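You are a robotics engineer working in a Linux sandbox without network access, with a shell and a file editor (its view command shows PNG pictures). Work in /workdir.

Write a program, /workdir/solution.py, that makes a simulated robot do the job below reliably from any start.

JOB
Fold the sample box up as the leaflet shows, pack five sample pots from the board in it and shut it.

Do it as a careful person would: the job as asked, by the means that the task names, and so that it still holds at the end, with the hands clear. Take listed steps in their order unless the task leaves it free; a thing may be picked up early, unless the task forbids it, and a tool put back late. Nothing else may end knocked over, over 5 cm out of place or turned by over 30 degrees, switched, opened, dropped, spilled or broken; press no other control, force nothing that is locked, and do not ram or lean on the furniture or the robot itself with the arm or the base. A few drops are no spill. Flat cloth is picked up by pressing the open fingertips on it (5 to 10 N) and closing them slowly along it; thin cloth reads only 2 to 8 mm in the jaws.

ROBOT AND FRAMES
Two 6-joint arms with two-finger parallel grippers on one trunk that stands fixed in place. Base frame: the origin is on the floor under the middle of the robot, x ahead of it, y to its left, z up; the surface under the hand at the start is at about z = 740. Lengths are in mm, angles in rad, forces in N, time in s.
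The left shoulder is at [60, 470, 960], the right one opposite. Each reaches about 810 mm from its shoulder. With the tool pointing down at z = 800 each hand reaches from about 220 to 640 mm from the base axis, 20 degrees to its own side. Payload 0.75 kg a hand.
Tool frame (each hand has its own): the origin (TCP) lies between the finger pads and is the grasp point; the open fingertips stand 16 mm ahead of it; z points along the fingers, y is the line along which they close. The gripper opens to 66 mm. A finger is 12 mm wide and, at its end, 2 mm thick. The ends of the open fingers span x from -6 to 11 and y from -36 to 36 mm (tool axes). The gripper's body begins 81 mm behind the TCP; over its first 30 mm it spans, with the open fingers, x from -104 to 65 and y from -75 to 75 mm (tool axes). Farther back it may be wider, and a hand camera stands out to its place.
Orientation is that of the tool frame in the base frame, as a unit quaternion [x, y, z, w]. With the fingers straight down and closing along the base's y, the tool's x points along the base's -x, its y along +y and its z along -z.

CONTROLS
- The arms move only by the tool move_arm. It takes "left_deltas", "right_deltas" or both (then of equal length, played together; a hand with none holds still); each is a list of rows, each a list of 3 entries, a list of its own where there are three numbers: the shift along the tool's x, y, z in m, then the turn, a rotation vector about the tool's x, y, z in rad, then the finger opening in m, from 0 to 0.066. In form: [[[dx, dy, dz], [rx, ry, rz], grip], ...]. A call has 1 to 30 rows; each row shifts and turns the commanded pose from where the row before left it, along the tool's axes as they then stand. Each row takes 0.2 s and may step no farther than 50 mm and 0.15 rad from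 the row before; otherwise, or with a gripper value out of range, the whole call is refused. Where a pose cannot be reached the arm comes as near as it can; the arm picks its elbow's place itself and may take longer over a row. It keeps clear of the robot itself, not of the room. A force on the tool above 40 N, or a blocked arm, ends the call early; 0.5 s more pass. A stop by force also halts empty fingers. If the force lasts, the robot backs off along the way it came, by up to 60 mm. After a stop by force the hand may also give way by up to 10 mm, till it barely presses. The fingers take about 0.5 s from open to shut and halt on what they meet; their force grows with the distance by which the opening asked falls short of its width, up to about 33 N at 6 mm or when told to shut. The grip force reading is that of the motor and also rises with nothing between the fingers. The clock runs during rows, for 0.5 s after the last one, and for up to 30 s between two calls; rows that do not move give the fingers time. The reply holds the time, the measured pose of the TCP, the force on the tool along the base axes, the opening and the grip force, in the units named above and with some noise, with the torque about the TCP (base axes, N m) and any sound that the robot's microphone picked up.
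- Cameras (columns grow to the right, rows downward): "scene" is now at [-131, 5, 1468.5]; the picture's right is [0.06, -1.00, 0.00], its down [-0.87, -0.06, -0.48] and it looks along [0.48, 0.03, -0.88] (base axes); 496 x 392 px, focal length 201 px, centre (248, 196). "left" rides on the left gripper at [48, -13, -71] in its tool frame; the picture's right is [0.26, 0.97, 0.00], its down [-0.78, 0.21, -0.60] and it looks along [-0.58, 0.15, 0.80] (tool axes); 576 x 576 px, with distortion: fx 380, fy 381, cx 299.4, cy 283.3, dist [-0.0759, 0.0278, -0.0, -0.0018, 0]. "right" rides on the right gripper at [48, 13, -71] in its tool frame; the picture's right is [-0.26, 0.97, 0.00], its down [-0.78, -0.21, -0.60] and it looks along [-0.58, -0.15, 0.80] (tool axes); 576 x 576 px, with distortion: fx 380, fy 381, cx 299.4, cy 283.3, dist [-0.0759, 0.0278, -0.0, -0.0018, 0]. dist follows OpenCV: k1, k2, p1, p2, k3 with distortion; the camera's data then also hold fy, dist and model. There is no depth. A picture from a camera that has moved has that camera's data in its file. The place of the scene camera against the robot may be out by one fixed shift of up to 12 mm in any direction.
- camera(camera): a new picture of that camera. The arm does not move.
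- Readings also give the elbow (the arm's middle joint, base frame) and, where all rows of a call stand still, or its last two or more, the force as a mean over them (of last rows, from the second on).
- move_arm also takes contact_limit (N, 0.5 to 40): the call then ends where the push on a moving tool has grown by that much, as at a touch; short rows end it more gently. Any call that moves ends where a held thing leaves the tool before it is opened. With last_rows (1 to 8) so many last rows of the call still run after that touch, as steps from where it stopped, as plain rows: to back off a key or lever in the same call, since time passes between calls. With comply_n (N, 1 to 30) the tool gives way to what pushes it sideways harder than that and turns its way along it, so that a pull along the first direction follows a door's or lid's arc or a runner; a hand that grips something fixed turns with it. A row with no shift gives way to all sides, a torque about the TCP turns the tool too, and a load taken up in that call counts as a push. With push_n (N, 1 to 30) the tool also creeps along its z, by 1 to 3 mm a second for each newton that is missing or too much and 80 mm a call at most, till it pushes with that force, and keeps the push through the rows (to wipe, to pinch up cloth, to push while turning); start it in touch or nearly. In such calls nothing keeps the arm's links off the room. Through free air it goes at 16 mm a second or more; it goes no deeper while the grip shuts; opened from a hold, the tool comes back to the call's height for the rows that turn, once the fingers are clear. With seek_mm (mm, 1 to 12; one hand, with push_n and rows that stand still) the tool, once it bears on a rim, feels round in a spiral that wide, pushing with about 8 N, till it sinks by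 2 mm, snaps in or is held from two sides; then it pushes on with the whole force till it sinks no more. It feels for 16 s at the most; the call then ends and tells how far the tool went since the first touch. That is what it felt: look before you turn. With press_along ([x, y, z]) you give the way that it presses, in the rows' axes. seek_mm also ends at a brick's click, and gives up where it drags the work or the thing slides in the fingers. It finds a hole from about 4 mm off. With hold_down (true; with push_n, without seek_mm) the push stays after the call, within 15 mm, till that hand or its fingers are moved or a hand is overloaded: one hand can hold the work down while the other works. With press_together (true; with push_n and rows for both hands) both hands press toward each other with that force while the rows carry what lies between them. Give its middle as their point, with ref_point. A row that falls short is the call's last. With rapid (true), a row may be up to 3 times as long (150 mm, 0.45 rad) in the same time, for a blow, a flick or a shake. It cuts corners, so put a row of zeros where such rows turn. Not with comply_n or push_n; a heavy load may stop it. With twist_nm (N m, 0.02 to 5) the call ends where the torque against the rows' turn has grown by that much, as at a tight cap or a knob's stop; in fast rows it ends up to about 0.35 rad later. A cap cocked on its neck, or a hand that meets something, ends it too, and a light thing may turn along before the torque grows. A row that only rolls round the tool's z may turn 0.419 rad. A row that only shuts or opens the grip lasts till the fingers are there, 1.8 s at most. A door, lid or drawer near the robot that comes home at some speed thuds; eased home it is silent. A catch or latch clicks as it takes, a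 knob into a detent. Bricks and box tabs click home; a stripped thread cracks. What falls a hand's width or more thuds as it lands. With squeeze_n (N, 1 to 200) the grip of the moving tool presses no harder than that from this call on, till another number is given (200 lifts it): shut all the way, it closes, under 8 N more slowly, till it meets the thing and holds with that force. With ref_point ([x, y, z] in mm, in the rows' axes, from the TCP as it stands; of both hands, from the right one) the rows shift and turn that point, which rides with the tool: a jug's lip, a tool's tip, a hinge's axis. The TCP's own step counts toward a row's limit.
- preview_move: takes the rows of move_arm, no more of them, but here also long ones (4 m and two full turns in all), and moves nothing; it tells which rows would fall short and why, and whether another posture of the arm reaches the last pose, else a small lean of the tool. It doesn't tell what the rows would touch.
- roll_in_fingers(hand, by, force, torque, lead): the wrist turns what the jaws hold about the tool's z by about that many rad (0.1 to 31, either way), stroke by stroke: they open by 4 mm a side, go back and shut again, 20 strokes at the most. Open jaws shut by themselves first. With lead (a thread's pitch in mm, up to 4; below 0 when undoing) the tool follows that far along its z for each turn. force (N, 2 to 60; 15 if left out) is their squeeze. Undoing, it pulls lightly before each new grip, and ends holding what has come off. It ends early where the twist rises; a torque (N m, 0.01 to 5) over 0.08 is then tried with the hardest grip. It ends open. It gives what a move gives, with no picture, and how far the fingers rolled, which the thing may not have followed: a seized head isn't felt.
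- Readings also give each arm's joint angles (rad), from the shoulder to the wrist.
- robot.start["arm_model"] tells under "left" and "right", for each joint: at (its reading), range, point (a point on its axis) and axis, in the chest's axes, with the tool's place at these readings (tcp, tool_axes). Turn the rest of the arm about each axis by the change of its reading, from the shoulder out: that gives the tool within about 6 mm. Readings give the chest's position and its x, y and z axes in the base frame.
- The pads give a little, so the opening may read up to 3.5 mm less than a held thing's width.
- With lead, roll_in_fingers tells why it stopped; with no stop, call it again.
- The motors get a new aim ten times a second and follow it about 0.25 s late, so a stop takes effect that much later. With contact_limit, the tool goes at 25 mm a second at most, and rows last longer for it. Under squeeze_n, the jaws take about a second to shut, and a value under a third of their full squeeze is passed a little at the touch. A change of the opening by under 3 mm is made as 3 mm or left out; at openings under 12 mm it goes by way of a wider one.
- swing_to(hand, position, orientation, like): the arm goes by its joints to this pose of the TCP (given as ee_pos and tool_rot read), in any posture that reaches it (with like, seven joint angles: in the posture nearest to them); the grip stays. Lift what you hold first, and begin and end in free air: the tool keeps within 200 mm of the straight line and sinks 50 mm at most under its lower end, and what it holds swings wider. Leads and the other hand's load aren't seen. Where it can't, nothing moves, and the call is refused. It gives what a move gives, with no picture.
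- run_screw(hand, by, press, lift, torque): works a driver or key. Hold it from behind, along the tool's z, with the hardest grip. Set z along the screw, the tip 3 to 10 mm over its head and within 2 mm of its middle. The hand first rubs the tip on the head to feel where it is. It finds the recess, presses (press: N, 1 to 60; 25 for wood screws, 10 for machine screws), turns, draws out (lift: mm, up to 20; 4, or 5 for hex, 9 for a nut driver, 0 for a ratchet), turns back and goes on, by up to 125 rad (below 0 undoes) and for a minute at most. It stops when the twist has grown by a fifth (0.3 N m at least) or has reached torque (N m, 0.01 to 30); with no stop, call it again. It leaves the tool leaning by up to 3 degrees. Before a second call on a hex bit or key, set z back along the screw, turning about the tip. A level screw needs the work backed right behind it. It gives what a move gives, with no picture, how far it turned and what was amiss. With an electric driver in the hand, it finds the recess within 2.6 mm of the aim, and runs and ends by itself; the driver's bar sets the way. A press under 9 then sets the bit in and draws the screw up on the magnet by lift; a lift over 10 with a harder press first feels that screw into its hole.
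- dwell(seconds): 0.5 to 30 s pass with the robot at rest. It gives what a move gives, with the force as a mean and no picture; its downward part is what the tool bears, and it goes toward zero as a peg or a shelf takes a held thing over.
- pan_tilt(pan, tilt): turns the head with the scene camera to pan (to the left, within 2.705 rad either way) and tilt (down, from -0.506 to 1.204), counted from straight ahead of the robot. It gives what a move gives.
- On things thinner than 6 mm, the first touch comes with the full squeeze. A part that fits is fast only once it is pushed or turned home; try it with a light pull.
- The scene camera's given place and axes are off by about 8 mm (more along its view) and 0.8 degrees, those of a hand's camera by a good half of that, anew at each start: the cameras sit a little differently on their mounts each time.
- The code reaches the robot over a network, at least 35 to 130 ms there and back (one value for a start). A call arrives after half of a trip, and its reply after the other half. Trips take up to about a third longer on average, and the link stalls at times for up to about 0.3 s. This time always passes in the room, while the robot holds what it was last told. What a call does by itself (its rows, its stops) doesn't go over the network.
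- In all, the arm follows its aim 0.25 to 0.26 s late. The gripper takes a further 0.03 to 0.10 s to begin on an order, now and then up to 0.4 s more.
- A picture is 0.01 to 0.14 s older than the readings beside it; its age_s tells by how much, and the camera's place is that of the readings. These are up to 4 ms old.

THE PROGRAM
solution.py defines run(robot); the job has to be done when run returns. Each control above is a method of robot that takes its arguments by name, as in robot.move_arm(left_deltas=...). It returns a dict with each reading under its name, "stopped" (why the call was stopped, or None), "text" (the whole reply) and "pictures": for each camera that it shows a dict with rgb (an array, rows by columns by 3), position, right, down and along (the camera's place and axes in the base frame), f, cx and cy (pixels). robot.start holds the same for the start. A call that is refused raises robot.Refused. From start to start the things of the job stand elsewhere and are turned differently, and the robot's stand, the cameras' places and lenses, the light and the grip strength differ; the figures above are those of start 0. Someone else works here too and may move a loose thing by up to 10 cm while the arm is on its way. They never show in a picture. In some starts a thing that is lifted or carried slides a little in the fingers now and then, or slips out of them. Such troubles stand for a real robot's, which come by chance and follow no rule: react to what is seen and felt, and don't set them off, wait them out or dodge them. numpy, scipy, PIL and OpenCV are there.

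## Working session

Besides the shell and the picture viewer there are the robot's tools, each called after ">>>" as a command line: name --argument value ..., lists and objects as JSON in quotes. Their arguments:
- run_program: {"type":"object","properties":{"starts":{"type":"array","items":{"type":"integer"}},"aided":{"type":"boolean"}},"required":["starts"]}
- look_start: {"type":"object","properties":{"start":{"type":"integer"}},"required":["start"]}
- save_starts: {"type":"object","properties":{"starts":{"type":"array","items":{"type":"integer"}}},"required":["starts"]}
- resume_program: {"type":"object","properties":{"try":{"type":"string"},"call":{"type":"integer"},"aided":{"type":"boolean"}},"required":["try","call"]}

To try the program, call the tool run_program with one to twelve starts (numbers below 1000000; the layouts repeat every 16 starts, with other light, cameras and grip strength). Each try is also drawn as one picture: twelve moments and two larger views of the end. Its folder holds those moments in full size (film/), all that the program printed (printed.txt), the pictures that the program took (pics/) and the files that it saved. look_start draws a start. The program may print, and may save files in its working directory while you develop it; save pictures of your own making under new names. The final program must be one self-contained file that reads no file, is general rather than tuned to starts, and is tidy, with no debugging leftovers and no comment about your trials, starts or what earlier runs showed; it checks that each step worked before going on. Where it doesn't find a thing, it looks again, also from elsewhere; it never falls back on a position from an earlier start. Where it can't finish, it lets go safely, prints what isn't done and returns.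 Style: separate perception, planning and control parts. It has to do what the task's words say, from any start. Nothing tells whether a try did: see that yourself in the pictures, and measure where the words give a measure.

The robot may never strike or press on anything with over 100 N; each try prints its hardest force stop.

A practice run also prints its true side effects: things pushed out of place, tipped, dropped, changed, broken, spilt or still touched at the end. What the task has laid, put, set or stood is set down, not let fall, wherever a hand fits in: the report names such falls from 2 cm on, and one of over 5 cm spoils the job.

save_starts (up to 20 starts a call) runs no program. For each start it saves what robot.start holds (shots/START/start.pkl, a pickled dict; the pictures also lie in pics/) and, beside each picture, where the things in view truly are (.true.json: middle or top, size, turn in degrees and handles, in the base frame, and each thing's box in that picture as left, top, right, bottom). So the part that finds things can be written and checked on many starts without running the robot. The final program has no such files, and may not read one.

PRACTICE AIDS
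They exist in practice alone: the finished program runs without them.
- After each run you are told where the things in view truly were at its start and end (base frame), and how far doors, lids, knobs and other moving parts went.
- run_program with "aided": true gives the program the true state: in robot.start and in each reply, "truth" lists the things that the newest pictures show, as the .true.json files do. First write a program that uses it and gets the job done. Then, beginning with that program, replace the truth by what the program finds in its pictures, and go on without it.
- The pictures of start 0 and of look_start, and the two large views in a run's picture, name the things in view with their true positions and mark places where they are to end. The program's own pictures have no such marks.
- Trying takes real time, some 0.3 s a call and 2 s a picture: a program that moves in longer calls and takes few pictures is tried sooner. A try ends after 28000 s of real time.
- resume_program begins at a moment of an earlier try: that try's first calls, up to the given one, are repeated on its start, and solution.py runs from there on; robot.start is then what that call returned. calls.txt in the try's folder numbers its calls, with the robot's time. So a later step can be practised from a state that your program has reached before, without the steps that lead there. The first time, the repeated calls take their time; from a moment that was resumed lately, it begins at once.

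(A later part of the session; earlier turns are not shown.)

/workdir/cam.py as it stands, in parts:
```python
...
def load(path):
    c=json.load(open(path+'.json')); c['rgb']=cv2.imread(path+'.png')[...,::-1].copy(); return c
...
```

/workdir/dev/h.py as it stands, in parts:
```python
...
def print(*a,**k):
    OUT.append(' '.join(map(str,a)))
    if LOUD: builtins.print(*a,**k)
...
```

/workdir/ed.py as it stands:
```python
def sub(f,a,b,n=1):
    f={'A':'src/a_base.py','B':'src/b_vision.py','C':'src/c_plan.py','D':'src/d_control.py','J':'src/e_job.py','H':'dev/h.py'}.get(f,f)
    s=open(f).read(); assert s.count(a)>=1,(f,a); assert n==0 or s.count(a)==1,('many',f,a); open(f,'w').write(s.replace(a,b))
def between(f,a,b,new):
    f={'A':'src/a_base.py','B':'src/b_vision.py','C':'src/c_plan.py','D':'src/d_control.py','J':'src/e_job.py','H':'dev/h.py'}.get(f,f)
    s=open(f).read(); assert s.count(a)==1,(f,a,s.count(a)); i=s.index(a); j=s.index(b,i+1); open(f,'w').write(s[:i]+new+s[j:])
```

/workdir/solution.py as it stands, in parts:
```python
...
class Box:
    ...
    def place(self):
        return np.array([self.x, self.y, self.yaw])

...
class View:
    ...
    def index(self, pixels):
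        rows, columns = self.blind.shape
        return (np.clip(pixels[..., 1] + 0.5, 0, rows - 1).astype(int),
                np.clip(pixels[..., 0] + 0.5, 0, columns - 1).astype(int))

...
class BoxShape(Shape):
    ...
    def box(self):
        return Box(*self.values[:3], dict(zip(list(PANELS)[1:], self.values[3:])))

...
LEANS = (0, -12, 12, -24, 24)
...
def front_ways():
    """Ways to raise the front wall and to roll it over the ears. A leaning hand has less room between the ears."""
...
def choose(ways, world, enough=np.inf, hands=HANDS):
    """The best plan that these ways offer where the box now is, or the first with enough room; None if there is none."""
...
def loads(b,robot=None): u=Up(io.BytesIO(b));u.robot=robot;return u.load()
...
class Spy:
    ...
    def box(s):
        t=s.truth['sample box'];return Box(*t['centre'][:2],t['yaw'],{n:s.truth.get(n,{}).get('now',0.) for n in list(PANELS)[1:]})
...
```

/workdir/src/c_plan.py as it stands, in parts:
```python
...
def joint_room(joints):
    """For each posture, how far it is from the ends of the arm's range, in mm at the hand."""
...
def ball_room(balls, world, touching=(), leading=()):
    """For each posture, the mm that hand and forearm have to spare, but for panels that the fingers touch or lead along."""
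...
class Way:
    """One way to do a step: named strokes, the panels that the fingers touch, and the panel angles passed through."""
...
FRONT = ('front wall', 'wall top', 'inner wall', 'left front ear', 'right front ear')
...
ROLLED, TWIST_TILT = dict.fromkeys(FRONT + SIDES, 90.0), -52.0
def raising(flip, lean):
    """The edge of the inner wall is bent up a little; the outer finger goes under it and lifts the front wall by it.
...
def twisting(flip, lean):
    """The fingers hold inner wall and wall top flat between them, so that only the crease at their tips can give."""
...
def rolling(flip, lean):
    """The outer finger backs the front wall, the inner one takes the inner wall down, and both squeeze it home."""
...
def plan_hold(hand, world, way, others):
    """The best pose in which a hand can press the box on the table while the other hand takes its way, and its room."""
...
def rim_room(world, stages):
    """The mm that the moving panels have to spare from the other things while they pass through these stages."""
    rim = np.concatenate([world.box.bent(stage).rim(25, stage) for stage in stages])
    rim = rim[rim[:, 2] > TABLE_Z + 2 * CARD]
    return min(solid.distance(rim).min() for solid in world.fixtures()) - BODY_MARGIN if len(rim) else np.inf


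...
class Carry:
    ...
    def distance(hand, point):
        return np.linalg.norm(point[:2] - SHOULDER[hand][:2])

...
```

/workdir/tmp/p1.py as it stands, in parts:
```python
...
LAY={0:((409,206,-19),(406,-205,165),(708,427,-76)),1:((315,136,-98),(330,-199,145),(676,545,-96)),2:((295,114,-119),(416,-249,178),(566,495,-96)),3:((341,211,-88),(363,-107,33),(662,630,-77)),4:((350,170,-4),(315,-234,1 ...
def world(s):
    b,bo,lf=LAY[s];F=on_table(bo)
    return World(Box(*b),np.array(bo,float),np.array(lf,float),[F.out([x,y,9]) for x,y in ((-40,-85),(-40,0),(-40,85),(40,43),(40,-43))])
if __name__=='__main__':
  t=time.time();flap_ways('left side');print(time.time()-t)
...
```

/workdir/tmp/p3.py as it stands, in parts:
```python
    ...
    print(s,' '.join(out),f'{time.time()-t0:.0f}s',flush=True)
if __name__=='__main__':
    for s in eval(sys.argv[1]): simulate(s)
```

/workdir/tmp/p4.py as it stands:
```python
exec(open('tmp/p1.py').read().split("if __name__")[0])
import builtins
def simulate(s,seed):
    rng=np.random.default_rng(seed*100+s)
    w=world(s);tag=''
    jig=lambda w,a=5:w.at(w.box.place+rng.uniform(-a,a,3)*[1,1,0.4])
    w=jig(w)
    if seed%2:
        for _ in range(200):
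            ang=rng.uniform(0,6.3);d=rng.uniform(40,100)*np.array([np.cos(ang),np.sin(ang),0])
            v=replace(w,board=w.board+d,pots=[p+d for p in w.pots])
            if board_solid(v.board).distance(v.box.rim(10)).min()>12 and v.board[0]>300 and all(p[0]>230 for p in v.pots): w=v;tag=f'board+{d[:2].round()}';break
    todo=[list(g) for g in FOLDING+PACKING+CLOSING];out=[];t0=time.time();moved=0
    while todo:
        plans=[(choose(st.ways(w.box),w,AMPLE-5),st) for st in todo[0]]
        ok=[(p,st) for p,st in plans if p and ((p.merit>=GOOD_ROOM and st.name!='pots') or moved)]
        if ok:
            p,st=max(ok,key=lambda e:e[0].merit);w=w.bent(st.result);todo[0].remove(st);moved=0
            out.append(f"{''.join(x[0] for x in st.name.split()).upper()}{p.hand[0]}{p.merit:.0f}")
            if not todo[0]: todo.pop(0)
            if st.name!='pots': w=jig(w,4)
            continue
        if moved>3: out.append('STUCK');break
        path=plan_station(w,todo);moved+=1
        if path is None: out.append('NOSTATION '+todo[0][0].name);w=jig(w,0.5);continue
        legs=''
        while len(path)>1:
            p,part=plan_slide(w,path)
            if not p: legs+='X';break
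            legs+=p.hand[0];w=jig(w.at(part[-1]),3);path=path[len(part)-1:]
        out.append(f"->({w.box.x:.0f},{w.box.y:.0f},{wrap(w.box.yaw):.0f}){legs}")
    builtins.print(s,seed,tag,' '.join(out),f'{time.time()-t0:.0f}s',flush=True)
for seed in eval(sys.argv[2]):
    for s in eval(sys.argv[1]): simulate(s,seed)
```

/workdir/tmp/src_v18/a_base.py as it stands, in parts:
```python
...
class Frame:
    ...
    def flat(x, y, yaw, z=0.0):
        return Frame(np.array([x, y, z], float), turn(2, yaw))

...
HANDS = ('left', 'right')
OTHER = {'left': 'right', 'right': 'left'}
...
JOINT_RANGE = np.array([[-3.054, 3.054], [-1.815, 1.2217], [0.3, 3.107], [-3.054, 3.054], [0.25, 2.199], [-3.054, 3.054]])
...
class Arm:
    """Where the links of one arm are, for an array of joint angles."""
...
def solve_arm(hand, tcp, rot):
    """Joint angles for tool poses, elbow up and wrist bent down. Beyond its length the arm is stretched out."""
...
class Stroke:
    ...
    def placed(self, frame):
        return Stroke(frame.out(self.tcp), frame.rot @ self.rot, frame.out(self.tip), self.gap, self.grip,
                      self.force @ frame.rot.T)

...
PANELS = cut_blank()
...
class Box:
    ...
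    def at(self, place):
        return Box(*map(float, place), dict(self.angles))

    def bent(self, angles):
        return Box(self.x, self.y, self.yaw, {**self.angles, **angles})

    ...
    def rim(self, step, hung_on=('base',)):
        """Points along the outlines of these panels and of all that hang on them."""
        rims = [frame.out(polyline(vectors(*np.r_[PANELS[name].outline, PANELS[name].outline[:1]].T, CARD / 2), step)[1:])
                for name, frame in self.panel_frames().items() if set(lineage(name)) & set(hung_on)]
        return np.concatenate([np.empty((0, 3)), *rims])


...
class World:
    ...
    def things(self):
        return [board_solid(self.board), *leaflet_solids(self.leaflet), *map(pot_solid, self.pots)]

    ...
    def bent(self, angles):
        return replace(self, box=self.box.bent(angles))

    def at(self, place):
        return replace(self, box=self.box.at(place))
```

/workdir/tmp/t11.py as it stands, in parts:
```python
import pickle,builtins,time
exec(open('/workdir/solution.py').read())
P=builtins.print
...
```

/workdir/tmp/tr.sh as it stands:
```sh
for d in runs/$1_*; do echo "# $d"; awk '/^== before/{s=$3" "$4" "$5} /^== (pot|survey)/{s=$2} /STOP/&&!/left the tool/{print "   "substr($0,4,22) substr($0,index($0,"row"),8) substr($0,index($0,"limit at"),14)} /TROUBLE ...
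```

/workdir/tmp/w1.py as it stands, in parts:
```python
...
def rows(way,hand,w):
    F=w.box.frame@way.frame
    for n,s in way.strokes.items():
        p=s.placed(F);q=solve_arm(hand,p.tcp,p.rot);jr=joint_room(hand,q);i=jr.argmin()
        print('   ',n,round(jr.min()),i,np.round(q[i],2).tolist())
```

```bash
cd /workdir && cat tmp/fwstat.py; python tmp/fwstat.py 116; python tmp/fwstat.py 112;  bash tmp/tr.sh 116 | cut -c1-200; cat dev/h.py
```

```text
import re,glob,sys
for f in sorted(glob.glob('runs/1*_start*/out.txt')):
    if int(f.split('/')[1][:3])<int(sys.argv[1]): continue
    L=open(f).read().split('\n')
    for i,l in enumerate(L):
        m=re.match(r"== before front wall('*) call (\d+) t \d+ (\S+)",l)
        if not m: continue
        out=[]
        for l2 in L[i+1:i+60]:
            if l2.startswith('=='): break
            t=l2.split()
            if not t: continue
            a=' '.join(x for x in t if re.match('(FW|WT|IW):\d',x))
            if t[0]=='seat': out.append('s'+t[1])
            elif t[0]=='rock': out.append('r'+t[2]+' '+a)
            elif t[0] in('stood','rolled'): out.append(t[0][:2]+' '+a)
            elif t[0]=='the': out.append('g'+l2.split('|')[0].split()[-1]+' '+a)
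            elif t[0]=='SOUND': out.append('*')
            elif t[0]=='sheared': out.append('.')
            elif t[0]=='TROUBLE': out.append('!!'+' '.join(t[1:7]))
        print(f.split('/')[1][:3]+f.split('/')[1][9:],m[1],m[2],m[3],L[i-1].split()[-3][0],L[i-1].split()[-2],'|'.join(out).replace(':','').replace('|.','.').replace('|*','*'))
116100  253 358,178,150 l 12 s0.2|r-3.9 WT32 IW15|st FW71 WT23 IW6|g2.6 FW36 WT5|g2.4 WT88 IW3|ro FW88 WT96 IW48|g8.3 WT71 IW109.*..
116101  278 393,174,-144 l 3 s0.8|r-5.4 WT30 IW15|r-4.4 WT38 IW17|st FW68 WT31 IW11|g3.6 FW38 WT8|g2.5 FW41 WT78 IW10|!!the left hand was stopped stopped|g1.8 
116101 ' 340 432,101,-146 l 7 ro FW90 WT98 IW49|g8.6 WT71 IW109.*..
116104  307 343,199,140 l 9 s-0.1|r-4.4 WT25 IW21|st FW70 WT17 IW13|g2.0 FW36 WT3 IW3|g2.4 WT88 IW7|ro FW91 WT98 IW48|g8.2 WT71 IW110.*..
116107  351 446,138,-139 l 1 s0.9|r-4.3 WT31 IW14|st FW71 WT23 IW6|g2.3 FW32 WT9|g2.3 FW36 WT86 IW6|ro FW91 WT98 IW46|g8.6 WT71 IW109*...
116109  280 472,136,-141 l 0 s0.9|r-8.5 WT3|r-3.7 WT22 IW22|st FW70 WT16 IW15|g2.0 FW31 WT6 IW5|g2.4 FW35 WT85 IW10|ro FW91 WT98 IW48|g8.2 WT71 IW110.*..
116110  274 351,163,115 l 0 s-0.1|r-4.2 WT31 IW14|st FW68 WT22 IW6|g2.2 FW32 WT8|g2.6 FW34 WT89 IW5|ro FW91 WT98 IW46|g8.3 WT71 IW109*...
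116117  284 530,-89,18 r 4 s0.7|r-8.0 |r-4.3 WT17 IW31|st FW67 WT11 IW22|g2.5 FW33 WT4 IW8|g2.3 FW38 WT83 IW10|ro FW91 WT98 IW48|g8.3 WT71 IW109.*..
11681  254 343,195,139 l 11 s-0.0|r-8.8 IW6|r-2.5 WT16 IW36|st FW67 WT14 IW25|g2.1 FW36 WT1 IW6|g2.8 WT79 IW19|ro FW91 WT98 IW47|g8.4 WT70 IW110.*..
11693  280 489,128,-147 l 1 s1.0|r-5.1 WT19 IW25|r-3.9 WT15 IW42|st FW62 IW33|g2.4 FW29 WT3 IW11|g2.7 FW32 WT66 IW32|ro FW90 WT98 IW48|g8.4 WT71 IW109*...
11694  252 473,125,-133 l 0 s1.1|r-6.7 WT18 IW28|r-6.7 IW41|r-4.4 IW49|st FW57 WT16 IW42|g2.2 FW31 WT2 IW10|g2.6 FW33 WT71 IW28|!!the left hand was stopped stopped|g1.9 |g1.9 |!!the front wall cannot be reached|g1.9 
11694 ' 352 343,195,121 l -2 ro FW91 WT97 IW49|g8.6 WT71 IW109*...
11699  239 456,125,-137 l 2 s0.9|r-4.1 WT19 IW26|st FW73 WT14 IW18|g2.1 FW35 WT2 IW4|g2.4 FW40 WT78 IW13|ro FW90 WT98 IW48|g8.5 WT70 IW110*...
11269  240 393,178,-143 l 5 s0.5|r-3.8 WT32 IW14|st FW71 WT23 IW6|g2.4 FW35 WT5|g2.6 FW37 WT83 IW7|ro FW90 WT98 IW46|g8.4 WT71 IW109.*..
11276  284 368,188,133 l 9 s-0.6|r-3.4 WT29 IW18|st FW72 WT20 IW10|g2.3 FW36 WT4 IW2|g2.3 FW38 WT88 IW5|ro FW90 WT98 IW47|g8.5 WT70 IW110*...
11277  280 448,150,-135 l 0 s1.2|s0.7|r-9.3 |r-9.0 |r-9.3 |st |g0.0 |!!the inner wall is not between|g1.9 
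11277 ' 343 451,128,-134 l 2 s1.1|r-4.1 WT15 IW33|st FW71 WT10 IW24|g2.5 FW35 WT0 IW8|g2.8 FW39 WT75 IW18|ro FW91 WT98 IW46|g8.4 WT71 IW109.*..
11278  250 322,216,123 l -5 s0.4|r-4.6 WT21 IW26|st FW71 WT14 IW16|g2.2 FW37 WT2 IW3|g2.5 WT83 IW12|ro FW90 WT98 IW48|g8.2 WT70 IW110.*..
11279  287 405,159,128 l 12 s0.3|r-4.4 WT31 IW15|st FW70 WT22 IW6|g2.4 FW36 WT4|g2.4 WT90 IW2|ro FW91 WT98 IW46|g8.2 WT71 IW109.*..
11283  251 422,158,-134 l 0 s0.6|r-8.7 WT5|r-7.4 WT28 IW18|r-5.7 WT34 IW25|st FW61 WT28 IW19|g2.3 FW32 WT6 IW2|g2.3 FW35 WT80 IW13|ro FW90 WT98 IW49|g8.5 WT70 IW110.*..
11285  285 336,221,120 l 1 s0.1|r-3.8 WT32 IW15|st FW70 WT23 IW5|g2.4 FW36 WT4|g2.2 WT86 IW5|ro FW91 WT98 IW47|g8.2 WT70 IW110.*..
11288  281 321,203,148 l 6 s0.0|r-4.8 WT32 IW14|r-4.4 WT42|st FW66 WT33 IW6|g2.4 FW32 WT8|g2.4 FW35 WT90 IW3|ro FW91 WT98 IW46|g8.4 WT71 IW109*...
116100  253 358,178,150 l 12 s0.2|r-3.9 WT32 IW15|st FW71 WT23 IW6|g2.6 FW36 WT5|g2.4 WT88 IW3|ro FW88 WT96 IW48|g8.3 WT71 IW109.*..
116101  278 393,174,-144 l 3 s0.8|r-5.4 WT30 IW15|r-4.4 WT38 IW17|st FW68 WT31 IW11|g3.6 FW38 WT8|g2.5 FW41 WT78 IW10|!!the left hand was stopped stopped|g1.8 
116101 ' 340 432,101,-146 l 7 ro FW90 WT98 IW49|g8.6 WT71 IW109.*..
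116104  307 343,199,140 l 9 s-0.1|r-4.4 WT25 IW21|st FW70 WT17 IW13|g2.0 FW36 WT3 IW3|g2.4 WT88 IW7|ro FW91 WT98 IW48|g8.2 WT71 IW110.*..
116107  351 446,138,-139 l 1 s0.9|r-4.3 WT31 IW14|st FW71 WT23 IW6|g2.3 FW32 WT9|g2.3 FW36 WT86 IW6|ro FW91 WT98 IW46|g8.6 WT71 IW109*...
116109  280 472,136,-141 l 0 s0.9|r-8.5 WT3|r-3.7 WT22 IW22|st FW70 WT16 IW15|g2.0 FW31 WT6 IW5|g2.4 FW35 WT85 IW10|ro FW91 WT98 IW48|g8.2 WT71 IW110.*..
116110  274 351,163,115 l 0 s-0.1|r-4.2 WT31 IW14|st FW68 WT22 IW6|g2.2 FW32 WT8|g2.6 FW34 WT89 IW5|ro FW91 WT98 IW46|g8.3 WT71 IW109*...
116117  284 530,-89,18 r 4 s0.7|r-8.0 |r-4.3 WT17 IW31|st FW67 WT11 IW22|g2.5 FW33 WT4 IW8|g2.3 FW38 WT83 IW10|ro FW91 WT98 IW48|g8.3 WT71 IW109.*..
11681  254 343,195,139 l 11 s-0.0|r-8.8 IW6|r-2.5 WT16 IW36|st FW67 WT14 IW25|g2.1 FW36 WT1 IW6|g2.8 WT79 IW19|ro FW91 WT98 IW47|g8.4 WT70 IW110.*..
11693  280 489,128,-147 l 1 s1.0|r-5.1 WT19 IW25|r-3.9 WT15 IW42|st FW62 IW33|g2.4 FW29 WT3 IW11|g2.7 FW32 WT66 IW32|ro FW90 WT98 IW48|g8.4 WT71 IW109*...
11694  252 473,125,-133 l 0 s1.1|r-6.7 WT18 IW28|r-6.7 IW41|r-4.4 IW49|st FW57 WT16 IW42|g2.2 FW31 WT2 IW10|g2.6 FW33 WT71 IW28|!!the left hand was stopped stopped|g1.9 |g1.9 |!!the front wall cannot be reached|g1.9 
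11694 ' 352 343,195,121 l -2 ro FW91 WT97 IW49|g8.6 WT71 IW109*...
11699  239 456,125,-137 l 2 s0.9|r-4.1 WT19 IW26|st FW73 WT14 IW18|g2.1 FW35 WT2 IW4|g2.4 FW40 WT78 IW13|ro FW90 WT98 IW48|g8.5 WT70 IW110*...
# runs/116_start100
# runs/116_start101
  [right front ear] the right front ear may not have stayed | 425,131,-151 
   found 81.0 | 425,131,-151 
   STOP 310 move_arm stoprow 14 (limit at 42 N 
  [front wall call]
   found 52.0 4.0 | 419,144,-145 RFE:84 FW:51 WT:44 IW:10 LFE:85
# runs/116_start104
   STOP 118 move_arm stoprow 1 (llimit at 40 N 
  [left side call]
   found 30.0 | 434,197,-119 
  [right front ear] the right front ear may not have stayed | 444,177,-122 
   found 81.0 | 444,177,-122 
  [pot'] a pot has moved | 321,145,0 
# runs/116_start107
  [survey] the left side cannot be reached | 327,128,-80 
   STOP 83 move_arm stopprow 3 (llimit at 40 N 
  [left side call]
   found 33.0 | 396,111,-81 
  [pot'''''']
# runs/116_start109
  [right front ear] the right front ear may not have stayed | 459,212,-109 
   found 84.0 | 459,212,-109 
  [pot'] the box is not where it was | 341,145,0 
# runs/116_start110
   STOP 143 move_arm stoprow 3 (llimit at 40 N 
  [left front ear]
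   found 30.0 | 420,156,-116 LS:85 LFE:28
# runs/116_start117
   STOP 96 move_arm stopprow 21 (limit at 40 N 
  [left side call]
   found 36.0 | 376,249,88 LS:32
  [left back ear] the left back ear may not have stayed | 405,225,77 
   found 105.0 | 405,225,77 
# runs/116_start81
  [lid flap call] the flap is not between the fingers | 644,140,70 
   found 9.0 | 644,140,70 
  [lid call 644] the lid may not have stayed | 309,128,-6 
   found 90.0 90.0 90.0 | 309,128,-6 
# runs/116_start91
     13   [right side upright] the front wall cannot be reached | 478,39,46 
# runs/116_start93
  [right front ear] the right front ear may not have stayed | 458,206,-108 
   found 84.0 | 458,206,-108 
  [pot'] a pot has moved | 337,141,1 
# runs/116_start94
   STOP 287 move_arm stoprow 18 (limit at 41 N 
  [front wall call]
   found 52.0 8.0 | 482,115,-135 RFE:86 FW:50 WT:40 IW:24 LFE:86
  [front wall call] the front wall cannot be reached | 327,209,125 LS:87
# runs/116_start99
   STOP 341 move_arm stoprow 18 (limit at 40 N 
  [left lid wing]
   found 30.0 | 612,247,86 LLW:32


# ---- development harness ----
import pickle,glob,io,time,os,traceback
np.set_printoptions(precision=1,suppress=True,linewidth=220)
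G=globals()
import builtins,sys
OUT=[]
def print(*a,**k):
    OUT.append(' '.join(map(str,a)))
    if LOUD: builtins.print(*a,**k)
LOUD=False
def fail():
    t=traceback.format_exc(limit=-3);OUT.append(t);builtins.print(' | '.join(l.strip() for l in t.split('\n') if l.strip().startswith(('File','<','T','V','I','K','A','N')))[-400:])
class Pk(pickle.Pickler):
    def persistent_id(s,o):
        if isinstance(o,type) and G.get(o.__name__) is o and o.__module__==Trouble.__module__: return o.__name__
        if isinstance(o,Spy): return 'ROBOT'
class Up(pickle.Unpickler):
    robot=None
    def persistent_load(s,n): return s.robot if n=='ROBOT' else G[n]
def dumps(o): f=io.BytesIO();Pk(f).dump(o);return f.getvalue()
def loads(b,robot=None): u=Up(io.BytesIO(b));u.robot=robot;return u.load()
def ab(k): return ''.join(w[0] for w in k.split()).upper() if k!='lid' else 'LID'
class Spy:
    def __init__(s,robot):
        s.r,s.Refused,s.start,s.truth,s.n=robot,robot.Refused,robot.start,{},0;s.log=[];s.take(robot.start)
    def take(s,r):
        pots=[t for t in r.get('truth') or [] if t['name']=='sample pot' and 'centre' in t]
        if pots: s.truth['pots']=pots
        for t in r.get('truth') or []: s.truth[t['name'].replace('sample box ','')]=t
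        s.time=r.get('time',getattr(s,'time',0));s.last=r
    def __getattr__(s,k):
        f=getattr(s.r,k)
        def g(**kw):
            r=f(**kw);s.n+=1;s.take(r)
            s.log.append(f"{s.n} {k} "+' '.join(f"{h[0]} {np.round(r[h+'_ee_pos'],1)} F{np.round(r[h+'_ft_force'])} g{r[h+'_finger_gap']}" for h in HANDS if h+'_deltas' in kw)+f" {len(kw.get('left_deltas',kw.get('right_deltas',[])))}")
            if r.get('stopped') and 'left the tool' not in r['stopped']: print('\n'.join('      '+l for l in s.log[-3:]))
            if r.get('stopped'): print('   STOP',s.n,k,r['stopped'][:90])
            snd=[l for l in r.get('text','').split('\n') if re.search('click|sound|hear|thud|crack|microph',l)]
            if snd: print('   SOUND',s.n,snd,[k for k in r if re.search('sound|hear|mic',k)])
            if 'short' in r.get('text',''): print('   SHORT',s.n,[l for l in r['text'].split('\n') if 'short' in l][0][:160])
            return r
        return g
    def box(s):
        t=s.truth['sample box'];return Box(*t['centre'][:2],t['yaw'],{n:s.truth.get(n,{}).get('now',0.) for n in list(PANELS)[1:]})
LAST={}
def show(b):
    ch={k:a for k,a in b.angles.items() if abs(a-LAST.get(k,0))>1.5};LAST.update(ch)
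    return f"{b.x:.0f},{b.y:.0f},{b.yaw:.0f} "+' '.join(f'{ab(k)}:{a:.0f}' for k,a in ch.items())
class Dev(Job):
    snags=[];cheat=False;quiet=False;film=();false_alarm=False
    def __init__(s,robot,prev=None):
        s.spy=Spy(robot);s.marks={};s.looks=[];s.stage=None;s.extra={}
        if not robot.start.get('time',1)>0: Job.__init__(s,s.spy)
        else:
            for f in sorted(glob.glob('/workdir/runs/*/marks.pkl'))[::-1]:
                s.marks=pickle.load(open(f,'rb'))
                if any(abs(v[0]-robot.start['time'])<.35 for v in s.marks.values()): print(f);break
            else: raise Trouble('no mark')
            s.stage=min(list(s.marks)[::-1],key=lambda k:abs(s.marks[k][0]-robot.start['time']));t,s.spy.n,b=s.marks[s.stage]
            print('resume',s.stage,t,robot.start['time']);st,T=loads(b,s.spy);s.__dict__.update(st);s.spy.truth={**T,**s.spy.truth}
            s.marks={k:v for k,v in s.marks.items() if v[0]<=t}
    def state(s): return {k:v for k,v in s.__dict__.items() if k not in('spy','marks','looks','stage')}
    def mark(s,name):
        while name in s.marks: name+="'"
        r=s.rig.reading;s.rig.reading={k:v for k,v in r.items() if k!='pictures'}
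        s.marks[name]=(s.spy.time,s.spy.n,dumps((s.state(),s.spy.truth)));s.rig.reading=r
        print(f'== {name} call {s.spy.n} t {s.spy.time:.0f}',show(s.spy.box()) if 'sample box' in s.spy.truth else '')
    def do(s,name,f,*a):
        if name in s.marks: return
        f(*a);s.mark(name)
    def note(s,tag,*v):
        if not s.quiet: print('  ',tag,*[x if isinstance(x,str) else np.round(x,1) for x in v],'|',show(s.spy.box()) if 'sample box' in s.spy.truth else '')
    def tip(s,tag,hand,side=0):
        F=s.spy.box().frame;p=s.rig.pose(hand,side);s.note(f'{tag} {hand[0]}',F.into(p.tip[0]),s.rig.force(hand)@F.rot,s.rig.gap(hand))
    def trace(s,tag,hand,stroke,parts=1,**kw):
        for rows in np.array_split(np.arange(len(stroke)),parts):
            part=stroke[rows];s.rig.move(hand,part,**kw);F=s.world.box.frame
            s.note(tag,F.into(part.tip[-1]).round(),'err',(s.rig.locate(hand,part)-part.tip[-1])@F.rot,'F',(s.rig.force(hand)@F.rot).round(),s.rig.gap(hand))
            if s.film: s.spy.camera(camera=hand);print('      ',' '.join(f'{ab(k)} {s.spy.box().frame.into(s.spy.truth[k]["centre"]).round()}' for k in s.film))
    def sight(s,view,box,reach=0,sweep=0,in_doubt=(),held=()):
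        aided='sample box' in s.spy.truth
        if view is not getattr(Dev,'lastview',None): Dev.lastview=view;s.looks.append(dumps(dict(n=s.spy.n,world=s.world,reach=reach,in_doubt=in_doubt,truth=s.spy.box() if aided else None,views=[packview(view)])))
        b,share=Job.sight(s,view,box,reach,sweep,in_doubt,held)
        if aided:
            t=s.spy.box();d=b.place-t.place;d[2]=wrap(d[2])
            print('   fit',s.spy.n,view.camera[0],reach,f'{share:.2f}',d,' '.join(f'{ab(k)}:{a-t.angles[k]:+.0f}' for k,a in b.angles.items() if abs(a-t.angles[k])>6))
        else: print('   fit',s.spy.n,view.camera[0],reach,f'{share:.2f}',b.place)
        return b,share
    def mark_before(s,plan,step):
        print('  plan',step.name,plan.hand,round(plan.merit),plan.way.cost);s.mark('before '+step.name)
    def carry(s,plan):
        print('  carry',plan.hand,plan.start.round(),plan.goal.round(),round(plan.merit),'lean',np.degrees(np.arccos(-plan.pick.rot[0,2,2])).round())
        Job.carry(s,plan);s.mark('pot')
    def work(s):
        if s.world is None: s.survey();s.mark('survey')
        s.fold(FOLDING,PACKING+CLOSING)
        if 'pots' not in s.done: s.pack()
        s.fold(CLOSING)
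    def save(s):
        open('out.txt','w').write('\n'.join(OUT)+'\n');open('log.txt','w').write('\n'.join(s.spy.log));pickle.dump(s.marks,open('marks.pkl','wb'));pickle.dump(s.looks,open('looks.pkl','wb'))
def packview(v):
    d=dict(v.__dict__);d['tones']=cv2.imencode('.jpg',np.clip(np.exp(v.tones)-10,0,255).round().astype(np.uint8),[1,97,cv2.IMWRITE_JPEG_SAMPLING_FACTOR,cv2.IMWRITE_JPEG_SAMPLING_FACTOR_444])[1];d['blind']=np.packbits(v.blind);return d
def unpackview(d):
    v=View.__new__(View);v.__dict__.update(d);v.tones=np.log(cv2.imdecode(d['tones'],1).astype(np.float32)+10);v.blind=np.unpackbits(d['blind'])[:v.tones[...,0].size].reshape(v.tones.shape[:2])>0;return v/workdir/tmp/fwstat.py:13: SyntaxWarning: invalid escape sequence '\d'
  a=' '.join(x for x in t if re.match('(FW|WT|IW):\d',x))
/workdir/tmp/fwstat.py:13: SyntaxWarning: invalid escape sequence '\d'
  a=' '.join(x for x in t if re.match('(FW|WT|IW):\d',x))
```

```bash
cd /workdir && cat > tmp/t12.py <<'E'
import pickle,builtins,time,glob
exec(open('/workdir/solution.py').read())
P=builtins.print
W=front_ways();keys=[(s*(8 if l else 17),f,l) for s,f,l in itertools.product((0,-1,1),(1,-1),LEANS[:3])]
for f in sorted(glob.glob('runs/116_start*/marks.pkl')):
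    m=pickle.load(open(f,'rb'))
    if 'before front wall' not in m: continue
    w=loads(m['before front wall'][2])[0]['world'];p=choose(W,w,15)
    P(f,w.box.place.round(),p.hand,keys[W.index(p.way)],round(p.merit))
E
python tmp/t12.py; grep -B8 -A4 "STOP 310" runs/116_start101/out.txt | cut -c1-170;  grep -B8 -A4 "STOP 287" runs/116_start94/out.txt | cut -c1-170
```

```text
runs/116_start100/marks.pkl [364. 181. 150.] left (-8, -1, 12) 12
runs/116_start101/marks.pkl [392. 174. 216.] left (0, -1, 12) 3
runs/116_start104/marks.pkl [ 343.  202. -220.] left (0, -1, 0) 9
runs/116_start107/marks.pkl [ 449.  134. -139.] left (0, -1, 12) 1
runs/116_start109/marks.pkl [ 468.  131. -141.] left (8, -1, 12) 0
runs/116_start110/marks.pkl [ 355.  169. -245.] left (0, -1, -12) 0
runs/116_start117/marks.pkl [534. -90.  18.] right (8, 1, 12) 4
runs/116_start81/marks.pkl [ 345.  197. -221.] left (-17, -1, 0) 11
runs/116_start93/marks.pkl [ 485.  126. -148.] left (17, -1, 0) 1
runs/116_start94/marks.pkl [ 473.  129. -133.] left (8, -1, 12) 0
runs/116_start99/marks.pkl [ 458.  126. -137.] left (0, -1, 12) 2
   rock 0.5 -5.4 -359.0 23.5 | 394,175,-144 WT:30 IW:15
   rock -4.9 -4.4 -359.0 26.4 | 394,175,-144 WT:38 IW:17
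   stood | 394,175,-144 RS:81 RFE:85 FW:68 WT:31 IW:11
   the inner wall 3.6 | 394,175,-144 RFE:80 FW:38 WT:8 IW:-1
   the inner wall 2.5 | 394,175,-144 FW:41 WT:78 IW:10
      308 move_arm l [331.5 260.5 798.8] F[ 1. -1.  2.] g64.8 25
      309 move_arm l [353.8 236.1 806.8] F[-2.  1.  2.] g22.0 29
      310 move_arm l [359.8 232.4 809.7] F[-0.  2.  6.] g31.3 23
   STOP 310 move_arm stopped in row 14 (left hand): the force on the tool passed its limit at 42 N (the reading
   TROUBLE the left hand was stopped: stopped in row 14 (left hand): the force on the tool passed its limit at 42 N (the readings are from after the stop); the commanded 
   fit 319 l 54 0.91 [-1.1  0.8 -0.2] FW:-51 WT:+7 IW:-10
   fit 323 l 54 0.93 [-2.3 -0.1 -0.2] FW:-51 WT:+7 IW:-10
   fit 326 l 54 0.93 [-2.6 -0.8 -0.4] FW:-51 WT:+7 IW:-10
   rock -4.6 -6.7 -461.0 24.1 | 472,123,-133 IW:41
   rock -8.0 -4.4 -461.0 24.2 | 472,123,-134 IW:49 LFE:91
   stood | 472,122,-134 FW:57 WT:16 IW:42 LFE:86
   the inner wall 2.2 | 472,122,-134 FW:31 WT:2 IW:10
   the inner wall 2.6 | 472,122,-134 FW:33 WT:71 IW:28
      285 move_arm l [415.7 218.3 802.1] F[ 1. -1.  2.] g65.0 26
      286 move_arm l [436.8 189.7 813.4] F[-4.  4. 12.] g21.8 30
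      287 move_arm l [446.4 170.4 809.9] F[ 2. -1.  7.] g36.5 21
   STOP 287 move_arm stopped in row 18 (left hand): the force on the tool passed its limit at 41 N (the reading
   TROUBLE the left hand was stopped: stopped in row 18 (left hand): the force on the tool passed its limit at 41 N (the readings are from after the stop); the commanded 
   fit 295 l 54 0.93 [ 1.6  4.4 -0.3] FW:-50 WT:+11 IW:-24
   fit 299 l 54 0.88 [ 1.6  4.6 -0.6] FW:-50 WT:+11 IW:-24
   fit 303 l 54 0.92 [ 1.3  4.3 -0.4] FW:-50 WT:+11 IW:-24
```

```bash
cd /workdir && cat > tmp/e.py <<'E'
from ed import *
between('C','def front_ways():','@functools.cache\ndef wall_ways','''def front_ways():
    """Ways to raise the front wall and to roll it over the ears, with the body of the hand well between the ears."""
    ways, stages = [], ({}, {'front wall': 45}, {'front wall': 75}, ROLLED)
    for flip, lean in itertools.product((1, -1), (0, -11, 11, -18, 18)):
        strokes = {**raising(flip, lean), **twisting(flip, lean), **rolling(flip, lean)}
        for along in 2.5 * flip - 0.78 * lean + np.array([0, -10, 10]):
            frame = PANELS['front wall'].frame @ Frame.flat(0, along, 0)
            ways.append(Way(strokes, FRONT, stages, ('rear of base',), abs(along) / 8 + lean ** 2 / 45, frame, FRONT))
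    return tuple(ways)


''')
E
python -c "exec(open('tmp/e.py').read())"; sed -i "s/{p.hand\[0\]}{p.merit:.0f}\")/{p.hand[0]}{p.merit:.0f}\"+(f'[{p.way.cost:.0f}]' if st.kind=='front' else ''))/" tmp/p4.py
(OMP_NUM_THREADS=1 timeout 570 python tmp/p4.py "range(16)" "[0]" > tmp/p4a.txt 2>&1 &) ; OMP_NUM_THREADS=1 timeout 570 python tmp/p4.py "range(16)" "[1]" > tmp/p4b.txt 2>&1; sleep 5; cat tmp/p4a.txt tmp/p4b.txt | sed -E 's/ [LR][A-Z]+[lr][0-9]+//g' | cut -c1-230
```

```text
0 0  ->(281,242,-20)l ->(405,380,64)l ->(378,185,129)l FWl10[0] ->(602,99,45)l ->(331,100,-10)l BWl14 ->(330,97,-10) Pl20 Ll18 22s
1 0  ->(411,168,-145)l ->(343,195,139)l FWl13[0] ->(658,151,76)ll ->(356,136,13)l BWl17 ->(358,133,-20)l Pl20 Ll19 22s
2 0  ->(362,170,-108)l ->(424,39,-74)l ->(316,198,177)lll FWl13[1] ->(303,378,-178)l ->(358,200,-146)l ->(313,151,3)ll BWl15 ->(310,151,3) Pl20 Ll14 26s
3 0  ->(382,263,-96)l ->(437,132,-131)l FWl-3[8] ->(620,251,90)l ->(338,139,-16)l BWl10 ->(335,141,-17) Pl20 ->(335,141,-17) Ll8 18s
4 0  ->(292,189,-2)l ->(415,189,69)l ->(328,195,153)l FWl14[1] ->(507,153,43)l ->(384,-15,-20)l BWl20 ->(382,109,-21)l Pl20 Ll19 17s
5 0  ->(392,173,-144)l ->(388,179,-143)l FWl6[3] ->(600,191,81)l ->(329,144,2)l BWl16 ->(417,88,-27)ll Pl18 Ll10 19s
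6 0  ->(415,278,-110)l ->(356,193,125)l FWl9[2] ->(527,372,56)l ->(330,145,3)l BWl16 ->(316,146,4)l Pl20 Ll14 15s
7 0  ->(349,200,125)l FWl6[2] ->(677,259,83)l ->(330,148,1)l BWl13 ->(330,151,0) Pl20 Ll13 11s
8 0  ->(288,246,-64)l ->(437,214,-121)l ->(322,203,149)l FWl8[0] ->(574,88,66)l ->(398,100,-55)l BWl19 ->(322,101,-12)r Pl20 Ll18 15s
9 0  ->(307,267,-67)l ->(400,315,-119)l ->(358,193,122)l FWl6[2] ->(503,256,51)l ->(327,149,1)l BWl14 ->(326,128,-14)l Pl20 Ll15 16s
10 0  ->(292,82,-29)l ->(417,357,31)l ->(361,192,138)l FWl14[0] ->(598,51,64)l ->(404,94,-12)l BWl12 ->(408,97,-22)l Pl20 Ll18 16s
11 0  ->(380,126,-79)l ->(393,167,-142)l ->(415,154,-141)l FWl0[3] ->(505,-14,46)lr ->(625,153,75)l ->(343,118,2)l BWl10 ->(337,122,-14)l Pl20 ->(337,122,-14) Ll7 20s
12 0  ->(467,295,-133)l ->(364,188,140)l FWl14[0] ->(509,278,45)l ->(329,146,2)l BWl15 ->(330,144,-15)l Pl20 Ll19 15s
13 0  ->(360,251,-94)l ->(466,155,-91)l ->(487,122,-150)l FWl4[1] ->(565,61,38)ll ->(311,157,-1)ll BWl9 ->(309,143,-5)l Pl20 ->(471,142,-160)rl Lr9 21s
14 0  ->(406,171,-112)l ->(451,137,-125)l FWl-7[8] ->(635,153,74)ll ->(317,143,0)l BWl15 ->(313,145,1) Pl20 Ll15 15s
15 0  ->(381,264,-88)l ->(393,168,131)l FWl12[3] ->(524,285,49)l ->(360,131,-19)l BWl11 ->(350,131,-19)l Pl20 Ll20 19s
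0 1 board+[95. 26.] ->(293,263,-19)l ->(398,186,48)l ->(400,149,137)l FWl15[0] ->(355,131,-1)l ->(315,130,-2)l BWl16 ->(314,128,-7)l Pl20 Ll18 27s
1 1 board+[ 82. -42.] ->(410,169,-138)l ->(332,192,164)l FWl15[3] ->(318,113,-8)l BWl15 ->(316,118,-9) Pl20 Ll18 12s
2 1 board+[-91. -40.] ->(458,39,-144)ll ->(379,136,-144)r ->(334,145,-163)l FWl4[3] ->(600,72,135)l ->(439,26,-140)l BWr20 ->(426,23,-141)r Pl17 Lr14 27s
3 1 board+[ 59. -70.] ->(380,190,127)l ->(339,196,146)l FWl14[1] ->(515,285,47)l ->(319,152,0)l BWl13 ->(321,136,-10)l Pl20 Ll18 17s
4 1 board+[44. 44.] ->(283,179,-5)l ->(404,183,64)l ->(351,189,142)l FWl15[0] ->(512,169,43)l ->(321,154,3)l BWl12 ->(325,134,-7)l Pl20 Ll16 15s
5 1 board+[ -5. -52.] ->(390,359,76)l ->(351,196,129)l FWl9[2] ->(502,243,48)l ->(318,142,-61)l BWl18 ->(346,127,-40)l Pl20 Ll10 20s
6 1 board+[78. 27.] ->(401,331,-71)l ->(344,176,155)l FWl14[3] ->(319,146,-2)l BWl12 ->(327,143,-32)l Pl20 Ll19 24s
7 1 board+[ -6. -69.] ->(352,200,135)l FWl11[0] ->(515,305,49)l ->(345,134,-17)l BWl11 ->(345,133,-18) Pl20 Ll19 14s
8 1 board+[-32.  44.] ->(289,234,-64)l ->(424,250,-124)l ->(348,209,131)l FWl5[2] ->(513,188,40)l ->(323,132,-8)l BWl15 ->(323,132,-10) Pl20 Ll9 16s
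9 1 board+[-73.  -2.] ->(305,262,-67)l ->(399,173,-142)l ->(396,173,-141) FWl3[3] ->(586,237,47)ll ->(421,90,-21)l BWl11 ->(325,134,-20)l Pl20 Ll11 22s
10 1 board+[ 32. -30.] ->(290,47,-28)l ->(394,166,61)ll ->(379,177,143)l FWl13[0] ->(335,129,-5)l BWl15 ->(342,135,-13)l Pl20 Ll16 13s
11 1 board+[ 54. -10.] ->(352,130,-79)l ->(395,172,-139)ll ->(336,261,-140)l ->(395,185,-141)l FWl1[3] ->(575,174,79)lll ->(332,107,-0)ll BWl9 ->(329,107,-10)l Pl20 Ll11 18s
12 1 board+[-90.   1.] ->(463,268,-139)l ->(355,196,134)l FWl10[0] ->(507,286,51)l ->(331,139,-13)l BWl13 ->(329,139,-13) Pl20 Ll19 17s
13 1 board+[70.  1.] ->(346,274,-97)l ->(513,232,-84)l ->(360,199,-82)l NOSTATION front wall NOSTATION front wall NOSTATION front wall NOSTATION front wall STUCK 13s
14 1 board+[-21. -74.] ->(419,224,76)l ->(321,201,161)l FWl10[1] ->(518,240,52)ll ->(319,142,2)l BWl16 ->(323,146,-15)l Pl20 Ll19 18s
15 1 board+[ 18. -36.] ->(378,263,-87)l ->(341,179,156)l FWl15[3] ->(322,131,-6)l BWl15 ->(329,133,-11)l Pl20 Ll18 18s
```

```bash
cd /workdir && cat > tmp/p5.py <<'E'
exec(open('tmp/p1.py').read().split("if __name__")[0])
import builtins;P=builtins.print
def why(w):
    ways=front_ways();rows=[]
    P('rim',round(rim_room(w,ways[0].stages)))
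    for way,hand in itertools.product(ways,HANDS):
        path=way.outline.placed(w.box.frame);j=solve_arm(hand,path.tcp,path.rot);jr=joint_room(j)
        rows.append((jr.min(),way,hand,j,jr))
    for r,way,hand,j,jr in sorted(rows,key=lambda e:-e[0])[:5]:
        names=['-']+[n for n,s in way.strokes.items() for _ in np.unique(np.linspace(0,len(s)-1,4).astype(int))]
        k=np.argmin(jr);ends=np.minimum(j[k]-JOINT_RANGE[:,0],JOINT_RANGE[:,1]-j[k])
        balls=Arm(hand,j).balls(way.outline.gap)
        br=np.min([ball_room(balls,w.bent(s),way.touching,way.leading) for s in way.stages],axis=0)
        P('  ',hand,round(way.cost,1),'joint',round(r),names[k],'j',ends.argmin() if 200*(ends.min()-.09)<=r+.01 else 'stretch','ball',round(br.min()),names[br.argmin()],'hold',plan_hold(OTHER[hand],w,way,balls)[1], 'jump',np.abs(np.diff(j,axis=0)).max().round(1))
base={n:85. for n in PANELS if 'ear' in n or 'side' in n}
for s,pl,d in ((3,(437,132,-131),0),(14,(451,137,-125),0),(14,(440,140,-138),0),(13,(487,122,-150),0),(13,(450,140,-138),70),(11,(415,154,-141),0)):
    w=world(s).bent(base).at(pl);w=replace(w,board=w.board+[d,0,0],pots=[p+[d,0,0] for p in w.pots]);P(s,pl,'board',w.board);why(w)
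E
python tmp/p5.py
```

```text
3 (437, 132, -131) board [ 363. -107.   33.]
rim 30
   left 8.0 joint 23 twist j 4 ball -20 stand hold -inf jump 2.0
   left 7.4 joint 22 twist j 4 ball 7 enter hold -inf jump 4.9
   left 9.3 joint 19 twist j 4 ball -14 stand hold -inf jump 2.1
   left 8.6 joint 19 twist j 4 ball 12 enter hold -inf jump 4.8
   left 8.0 joint 18 twist j 4 ball 15 clamp hold 5.328389803543544 jump 2.1
14 (451, 137, -125) board [ 374. -125.  -82.]
rim 41
   left 8.0 joint 36 twist j 4 ball -10 stand hold -inf jump 1.9
   left 9.3 joint 33 twist j 4 ball -4 stand hold -inf jump 1.9
   left 10.5 joint 30 twist j 4 ball 1 stand hold -inf jump 2.0
   left 9.9 joint 18 stand j 5 ball 15 stand hold -inf jump 4.9
   left 8.6 joint 16 stand j 5 ball 11 enter hold -inf jump 4.9
14 (440, 140, -138) board [ 374. -125.  -82.]
rim 52
   left 8.0 joint 39 twist j 4 ball 15 clamp hold 5.453311004748347 jump 1.8
   left 9.3 joint 36 twist j 4 ball 15 clamp hold 1.9402894935110453 jump 1.9
   left 10.5 joint 33 twist j 4 ball 15 clamp hold -inf jump 1.9
   left 9.9 joint 23 stand j 5 ball 14 stand hold -inf jump 5.0
   left 8.6 joint 21 stand j 5 ball 17 clamp hold -inf jump 5.0
13 (487, 122, -150) board [ 328. -103.  153.]
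rim 26
   left 0.3 joint 12 stand j 4 ball 19 stand hold -inf jump 2.1
   left 0.3 joint 11 stand j 4 ball 20 clamp hold -inf jump 4.6
   left 1.6 joint 11 twist j 1 ball 20 clamp hold -inf jump 4.7
   left 0.9 joint 10 twist j 1 ball 10 stand hold 4.439697304141305 jump 2.1
   left 1.6 joint 8 stand j 4 ball 20 clamp hold -inf jump 2.2
13 (450, 140, -138) board [ 398. -103.  153.]
rim 9
   left 9.3 joint 39 twist j 1 ball 15 clamp hold 1.4367161328670832 jump 1.8
   left 8.0 joint 38 twist j 1 ball 15 clamp hold 1.9152297377221714 jump 1.8
   left 10.5 joint 36 twist j 4 ball 15 clamp hold -inf jump 1.9
   left 9.9 joint 17 stand j 5 ball 17 clamp hold -inf jump 5.0
   left 8.6 joint 15 stand j 5 ball 17 clamp hold -inf jump 5.0
11 (415, 154, -141) board [ 329. -161.   64.]
rim 44
   left 8.0 joint 41 twist j 4 ball 15 clamp hold 7.333433619551606 jump 1.8
   left 9.3 joint 38 twist j 4 ball 15 clamp hold 2.473986879598522 jump 1.8
   left 10.5 joint 35 twist j 4 ball 15 clamp hold -inf jump 1.9
   left 2.8 joint 13 twist j 4 ball 18 clamp hold 3.0508413324996706 jump 2.1
   left 3.2 joint 12 twist j 4 ball 5 stand hold -inf jump 4.8
```

```bash
cd /workdir && grep -l "BOARD" runs/*/out.txt | head -20; grep -h "BOARD" runs/*/out.txt | head -20; ls runs/116_start91; ls -d runs/*_start* | wc -l; cat tmp/ends.py
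```

```text
runs/107_start18/out.txt
   BOARD [ 388.4 -261.1    1.7] [23.4 18.6  8.9 20.9 14.1] | 377,7,115 
calls.txt
film
film.png
log.txt
looks.pkl
marks.pkl
out.txt
pics
printed.txt
solution.py
237
import sys,glob,cv2,numpy as np,os
tiles=[]
for d in sorted(glob.glob(f'runs/{sys.argv[1]}_*')):
    pics=sorted(glob.glob(d+'/pics/*.png'),key=lambda p:int(os.path.basename(p).split('_')[0]))
    sc=[i for i,p in enumerate(pics) if 'scene' in p][-1]
    pair=[cv2.resize(cv2.imread(pics[i])[40:-40,40:-40],(260,260),interpolation=cv2.INTER_AREA) for i in (sc-1,-1)]
    t=np.hstack(pair);cv2.putText(t,d.split('start')[1],(4,20),0,.7,(0,0,255),2);tiles.append(t)
while len(tiles)%3: tiles.append(0*tiles[0])
cv2.imwrite('tmp/a.png',np.vstack([np.hstack(tiles[i:i+3]) for i in range(0,len(tiles),3)]))
```

```bash
cd /workdir && cat > tmp/p6.py <<'E'
exec(open('tmp/p4.py').read().split("for seed in eval")[0].replace("if seed%2:","if 0:"))
A=np.array([LAY[s] for s in range(16)],float);shift=A[:,:,:2].mean(1)-A[:,:,:2].mean((0,1));rel=A.copy();rel[:,:,:2]-=shift[:,None]
def synth(n):
    rng=np.random.default_rng(n)
    while True:
        k,i,j,l=rng.integers(0,16,4);sh=np.r_[shift[k],0]
        b,bo,lf=rel[i,0]+sh,rel[j,1]+sh,rel[l,2]+sh
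        b[2]=A[rng.integers(16),0,2]+rng.uniform(-10,10);bo[2]=rng.uniform(0,360)
        if b[0]<290 or bo[0]<312 or lf[0]<550: continue
        LAY[n]=(tuple(b),tuple(bo),tuple(lf));w=world(n);rim=w.box.rim(10)
        if min(s.distance(rim).min() for s in w.things())>15 and rim[:,0].min()>110: return
if __name__=='__main__':
  for n in eval(sys.argv[1]):
    synth(n);builtins.print(np.round(LAY[n]).astype(int).tolist(),end=' ');simulate(n,0)
E
python - <<'E'
import sys;sys.argv=['x']
__name__='x'
exec(open('/workdir/tmp/p6.py').read())
for s in range(16):
    w=world(s);rim=w.box.rim(10);builtins.print(s,shift[s].round(),[round(x.distance(rim).min()) for x in w.things()[:3]],rim[:,0].min().round())
E
(OMP_NUM_THREADS=1 nohup python tmp/p6.py "range(100,150)" > tmp/p6a.txt 2>&1 &) ; (OMP_NUM_THREADS=1 nohup python tmp/p6.py "range(150,200)" > tmp/p6b.txt 2>&1 &); sleep 560
```

```text
Traceback (most recent call last):
  File "<stdin>", line 3, in <module>
  File "<string>", line 1, in <module>
  File "<string>", line 1, in <module>
  File "<string>", line 2, in <module>
  File "<string>", line 1159, in <module>
AttributeError: 'NoneType' object has no attribute '__dict__'. Did you mean: '__dir__'?
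```

```bash
cd /workdir && sleep 420; cat tmp/p6a.txt tmp/p6b.txt | wc -l; grep -h "STUCK\|X" tmp/p6a.txt tmp/p6b.txt | cut -c1-330
```

```text
100
```

```bash
cd /workdir && grep -h "NOSTATION" tmp/p6a.txt tmp/p6b.txt | cut -c1-330; cat tmp/p6a.txt tmp/p6b.txt | grep -o "FW[lr][-0-9]*\[[0-9]*\]" | sort | uniq -c | sort -k1nr | head -50 | tr '\n' ' '; echo; cat tmp/p6a.txt tmp/p6b.txt | grep -o " L[lr][-0-9]*" | sort | uniq -c | tr '\n' ' '; head -3 tmp/p6a.txt | cut -c1-400
```

```text
      6 FWl10[0]       6 FWl14[1]       5 FWl15[0]       5 FWl5[2]       4 FWl13[0]       3 FWl10[3]       3 FWl11[0]       3 FWl6[2]       3 FWl6[3]       3 FWl7[2]       3 FWl9[0]       3 FWl9[3]       2 FWl-2[3]       2 FWl-3[8]       2 FWl0[0]       2 FWl11[2]       2 FWl13[3]       2 FWl14[3]       2 FWl15[3]       2 FWl1[3]       2 FWl1[8]       2 FWl3[2]       2 FWl4[2]       2 FWl4[3]       2 FWl7[3]       2 FWl8[2]       2 FWl9[2]       1 FWl-0[3]       1 FWl-2[8]       1 FWl-3[3]       1 FWl-4[8]       1 FWl-6[8]       1 FWl-7[8]       1 FWl10[2]       1 FWl11[3]       1 FWl12[1]       1 FWl12[3]       1 FWl13[2]       1 FWl13[4]       1 FWl14[0]       1 FWl14[2]       1 FWl2[0]       1 FWl2[2]       1 FWl4[0]       1 FWl5[0]       1 FWl5[3]       1 FWl6[0]       1 FWl8[0]       1 FWl8[1]       1 FWr2[7] 
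      6  Ll10       5  Ll11       1  Ll12       3  Ll13       8  Ll14       6  Ll15       2  Ll16       7  Ll17      13  Ll18      25  Ll19       9  Ll20       1  Ll6       3  Ll7       3  Ll8       4  Ll9       1  Lr11       1  Lr13       2  Lr14 [[417, 240, -107], [397, -143, 351], [743, 595, -94]] 100 0  LSl20 RSl20 RFEl20 RBEl20 LFEl20 LBEl20 LSUl20 RSUl20 ->(366,182,123)l FWl6[3] ->(518,266,48)l RLWl20 LFl17 LLWl14 ->(362,120,-15)l BWl12 ->(362,121,-15) Pl20 Ll9 18s
[[370, 230, -99], [433, -168, 350], [714, 558, -84]] 101 0  LSl20 RSl18 RBEl20 LBEl20 RFEl15 LFEl9 LSUl20 RSUl20 ->(394,179,127)l FWl5[3] ->(514,284,49)l RLWl17 LFl17 LLWl14 ->(345,133,-18)l BWl12 ->(343,134,-17) Pl20 Ll19 16s
[[392, 282, -92], [501, -57, 247], [758, 667, -94]] 102 0  LSl20 RSl20 RFEl20 RBEl20 LBEl20 LFEl13 LSUl20 RSUl20 ->(332,184,149)l FWl14[1] ->(511,560,135)l LFl17 LLWl17 RLWl14 ->(315,153,3)l BWl15 ->(314,154,4) Pl20 Ll14 14s
```

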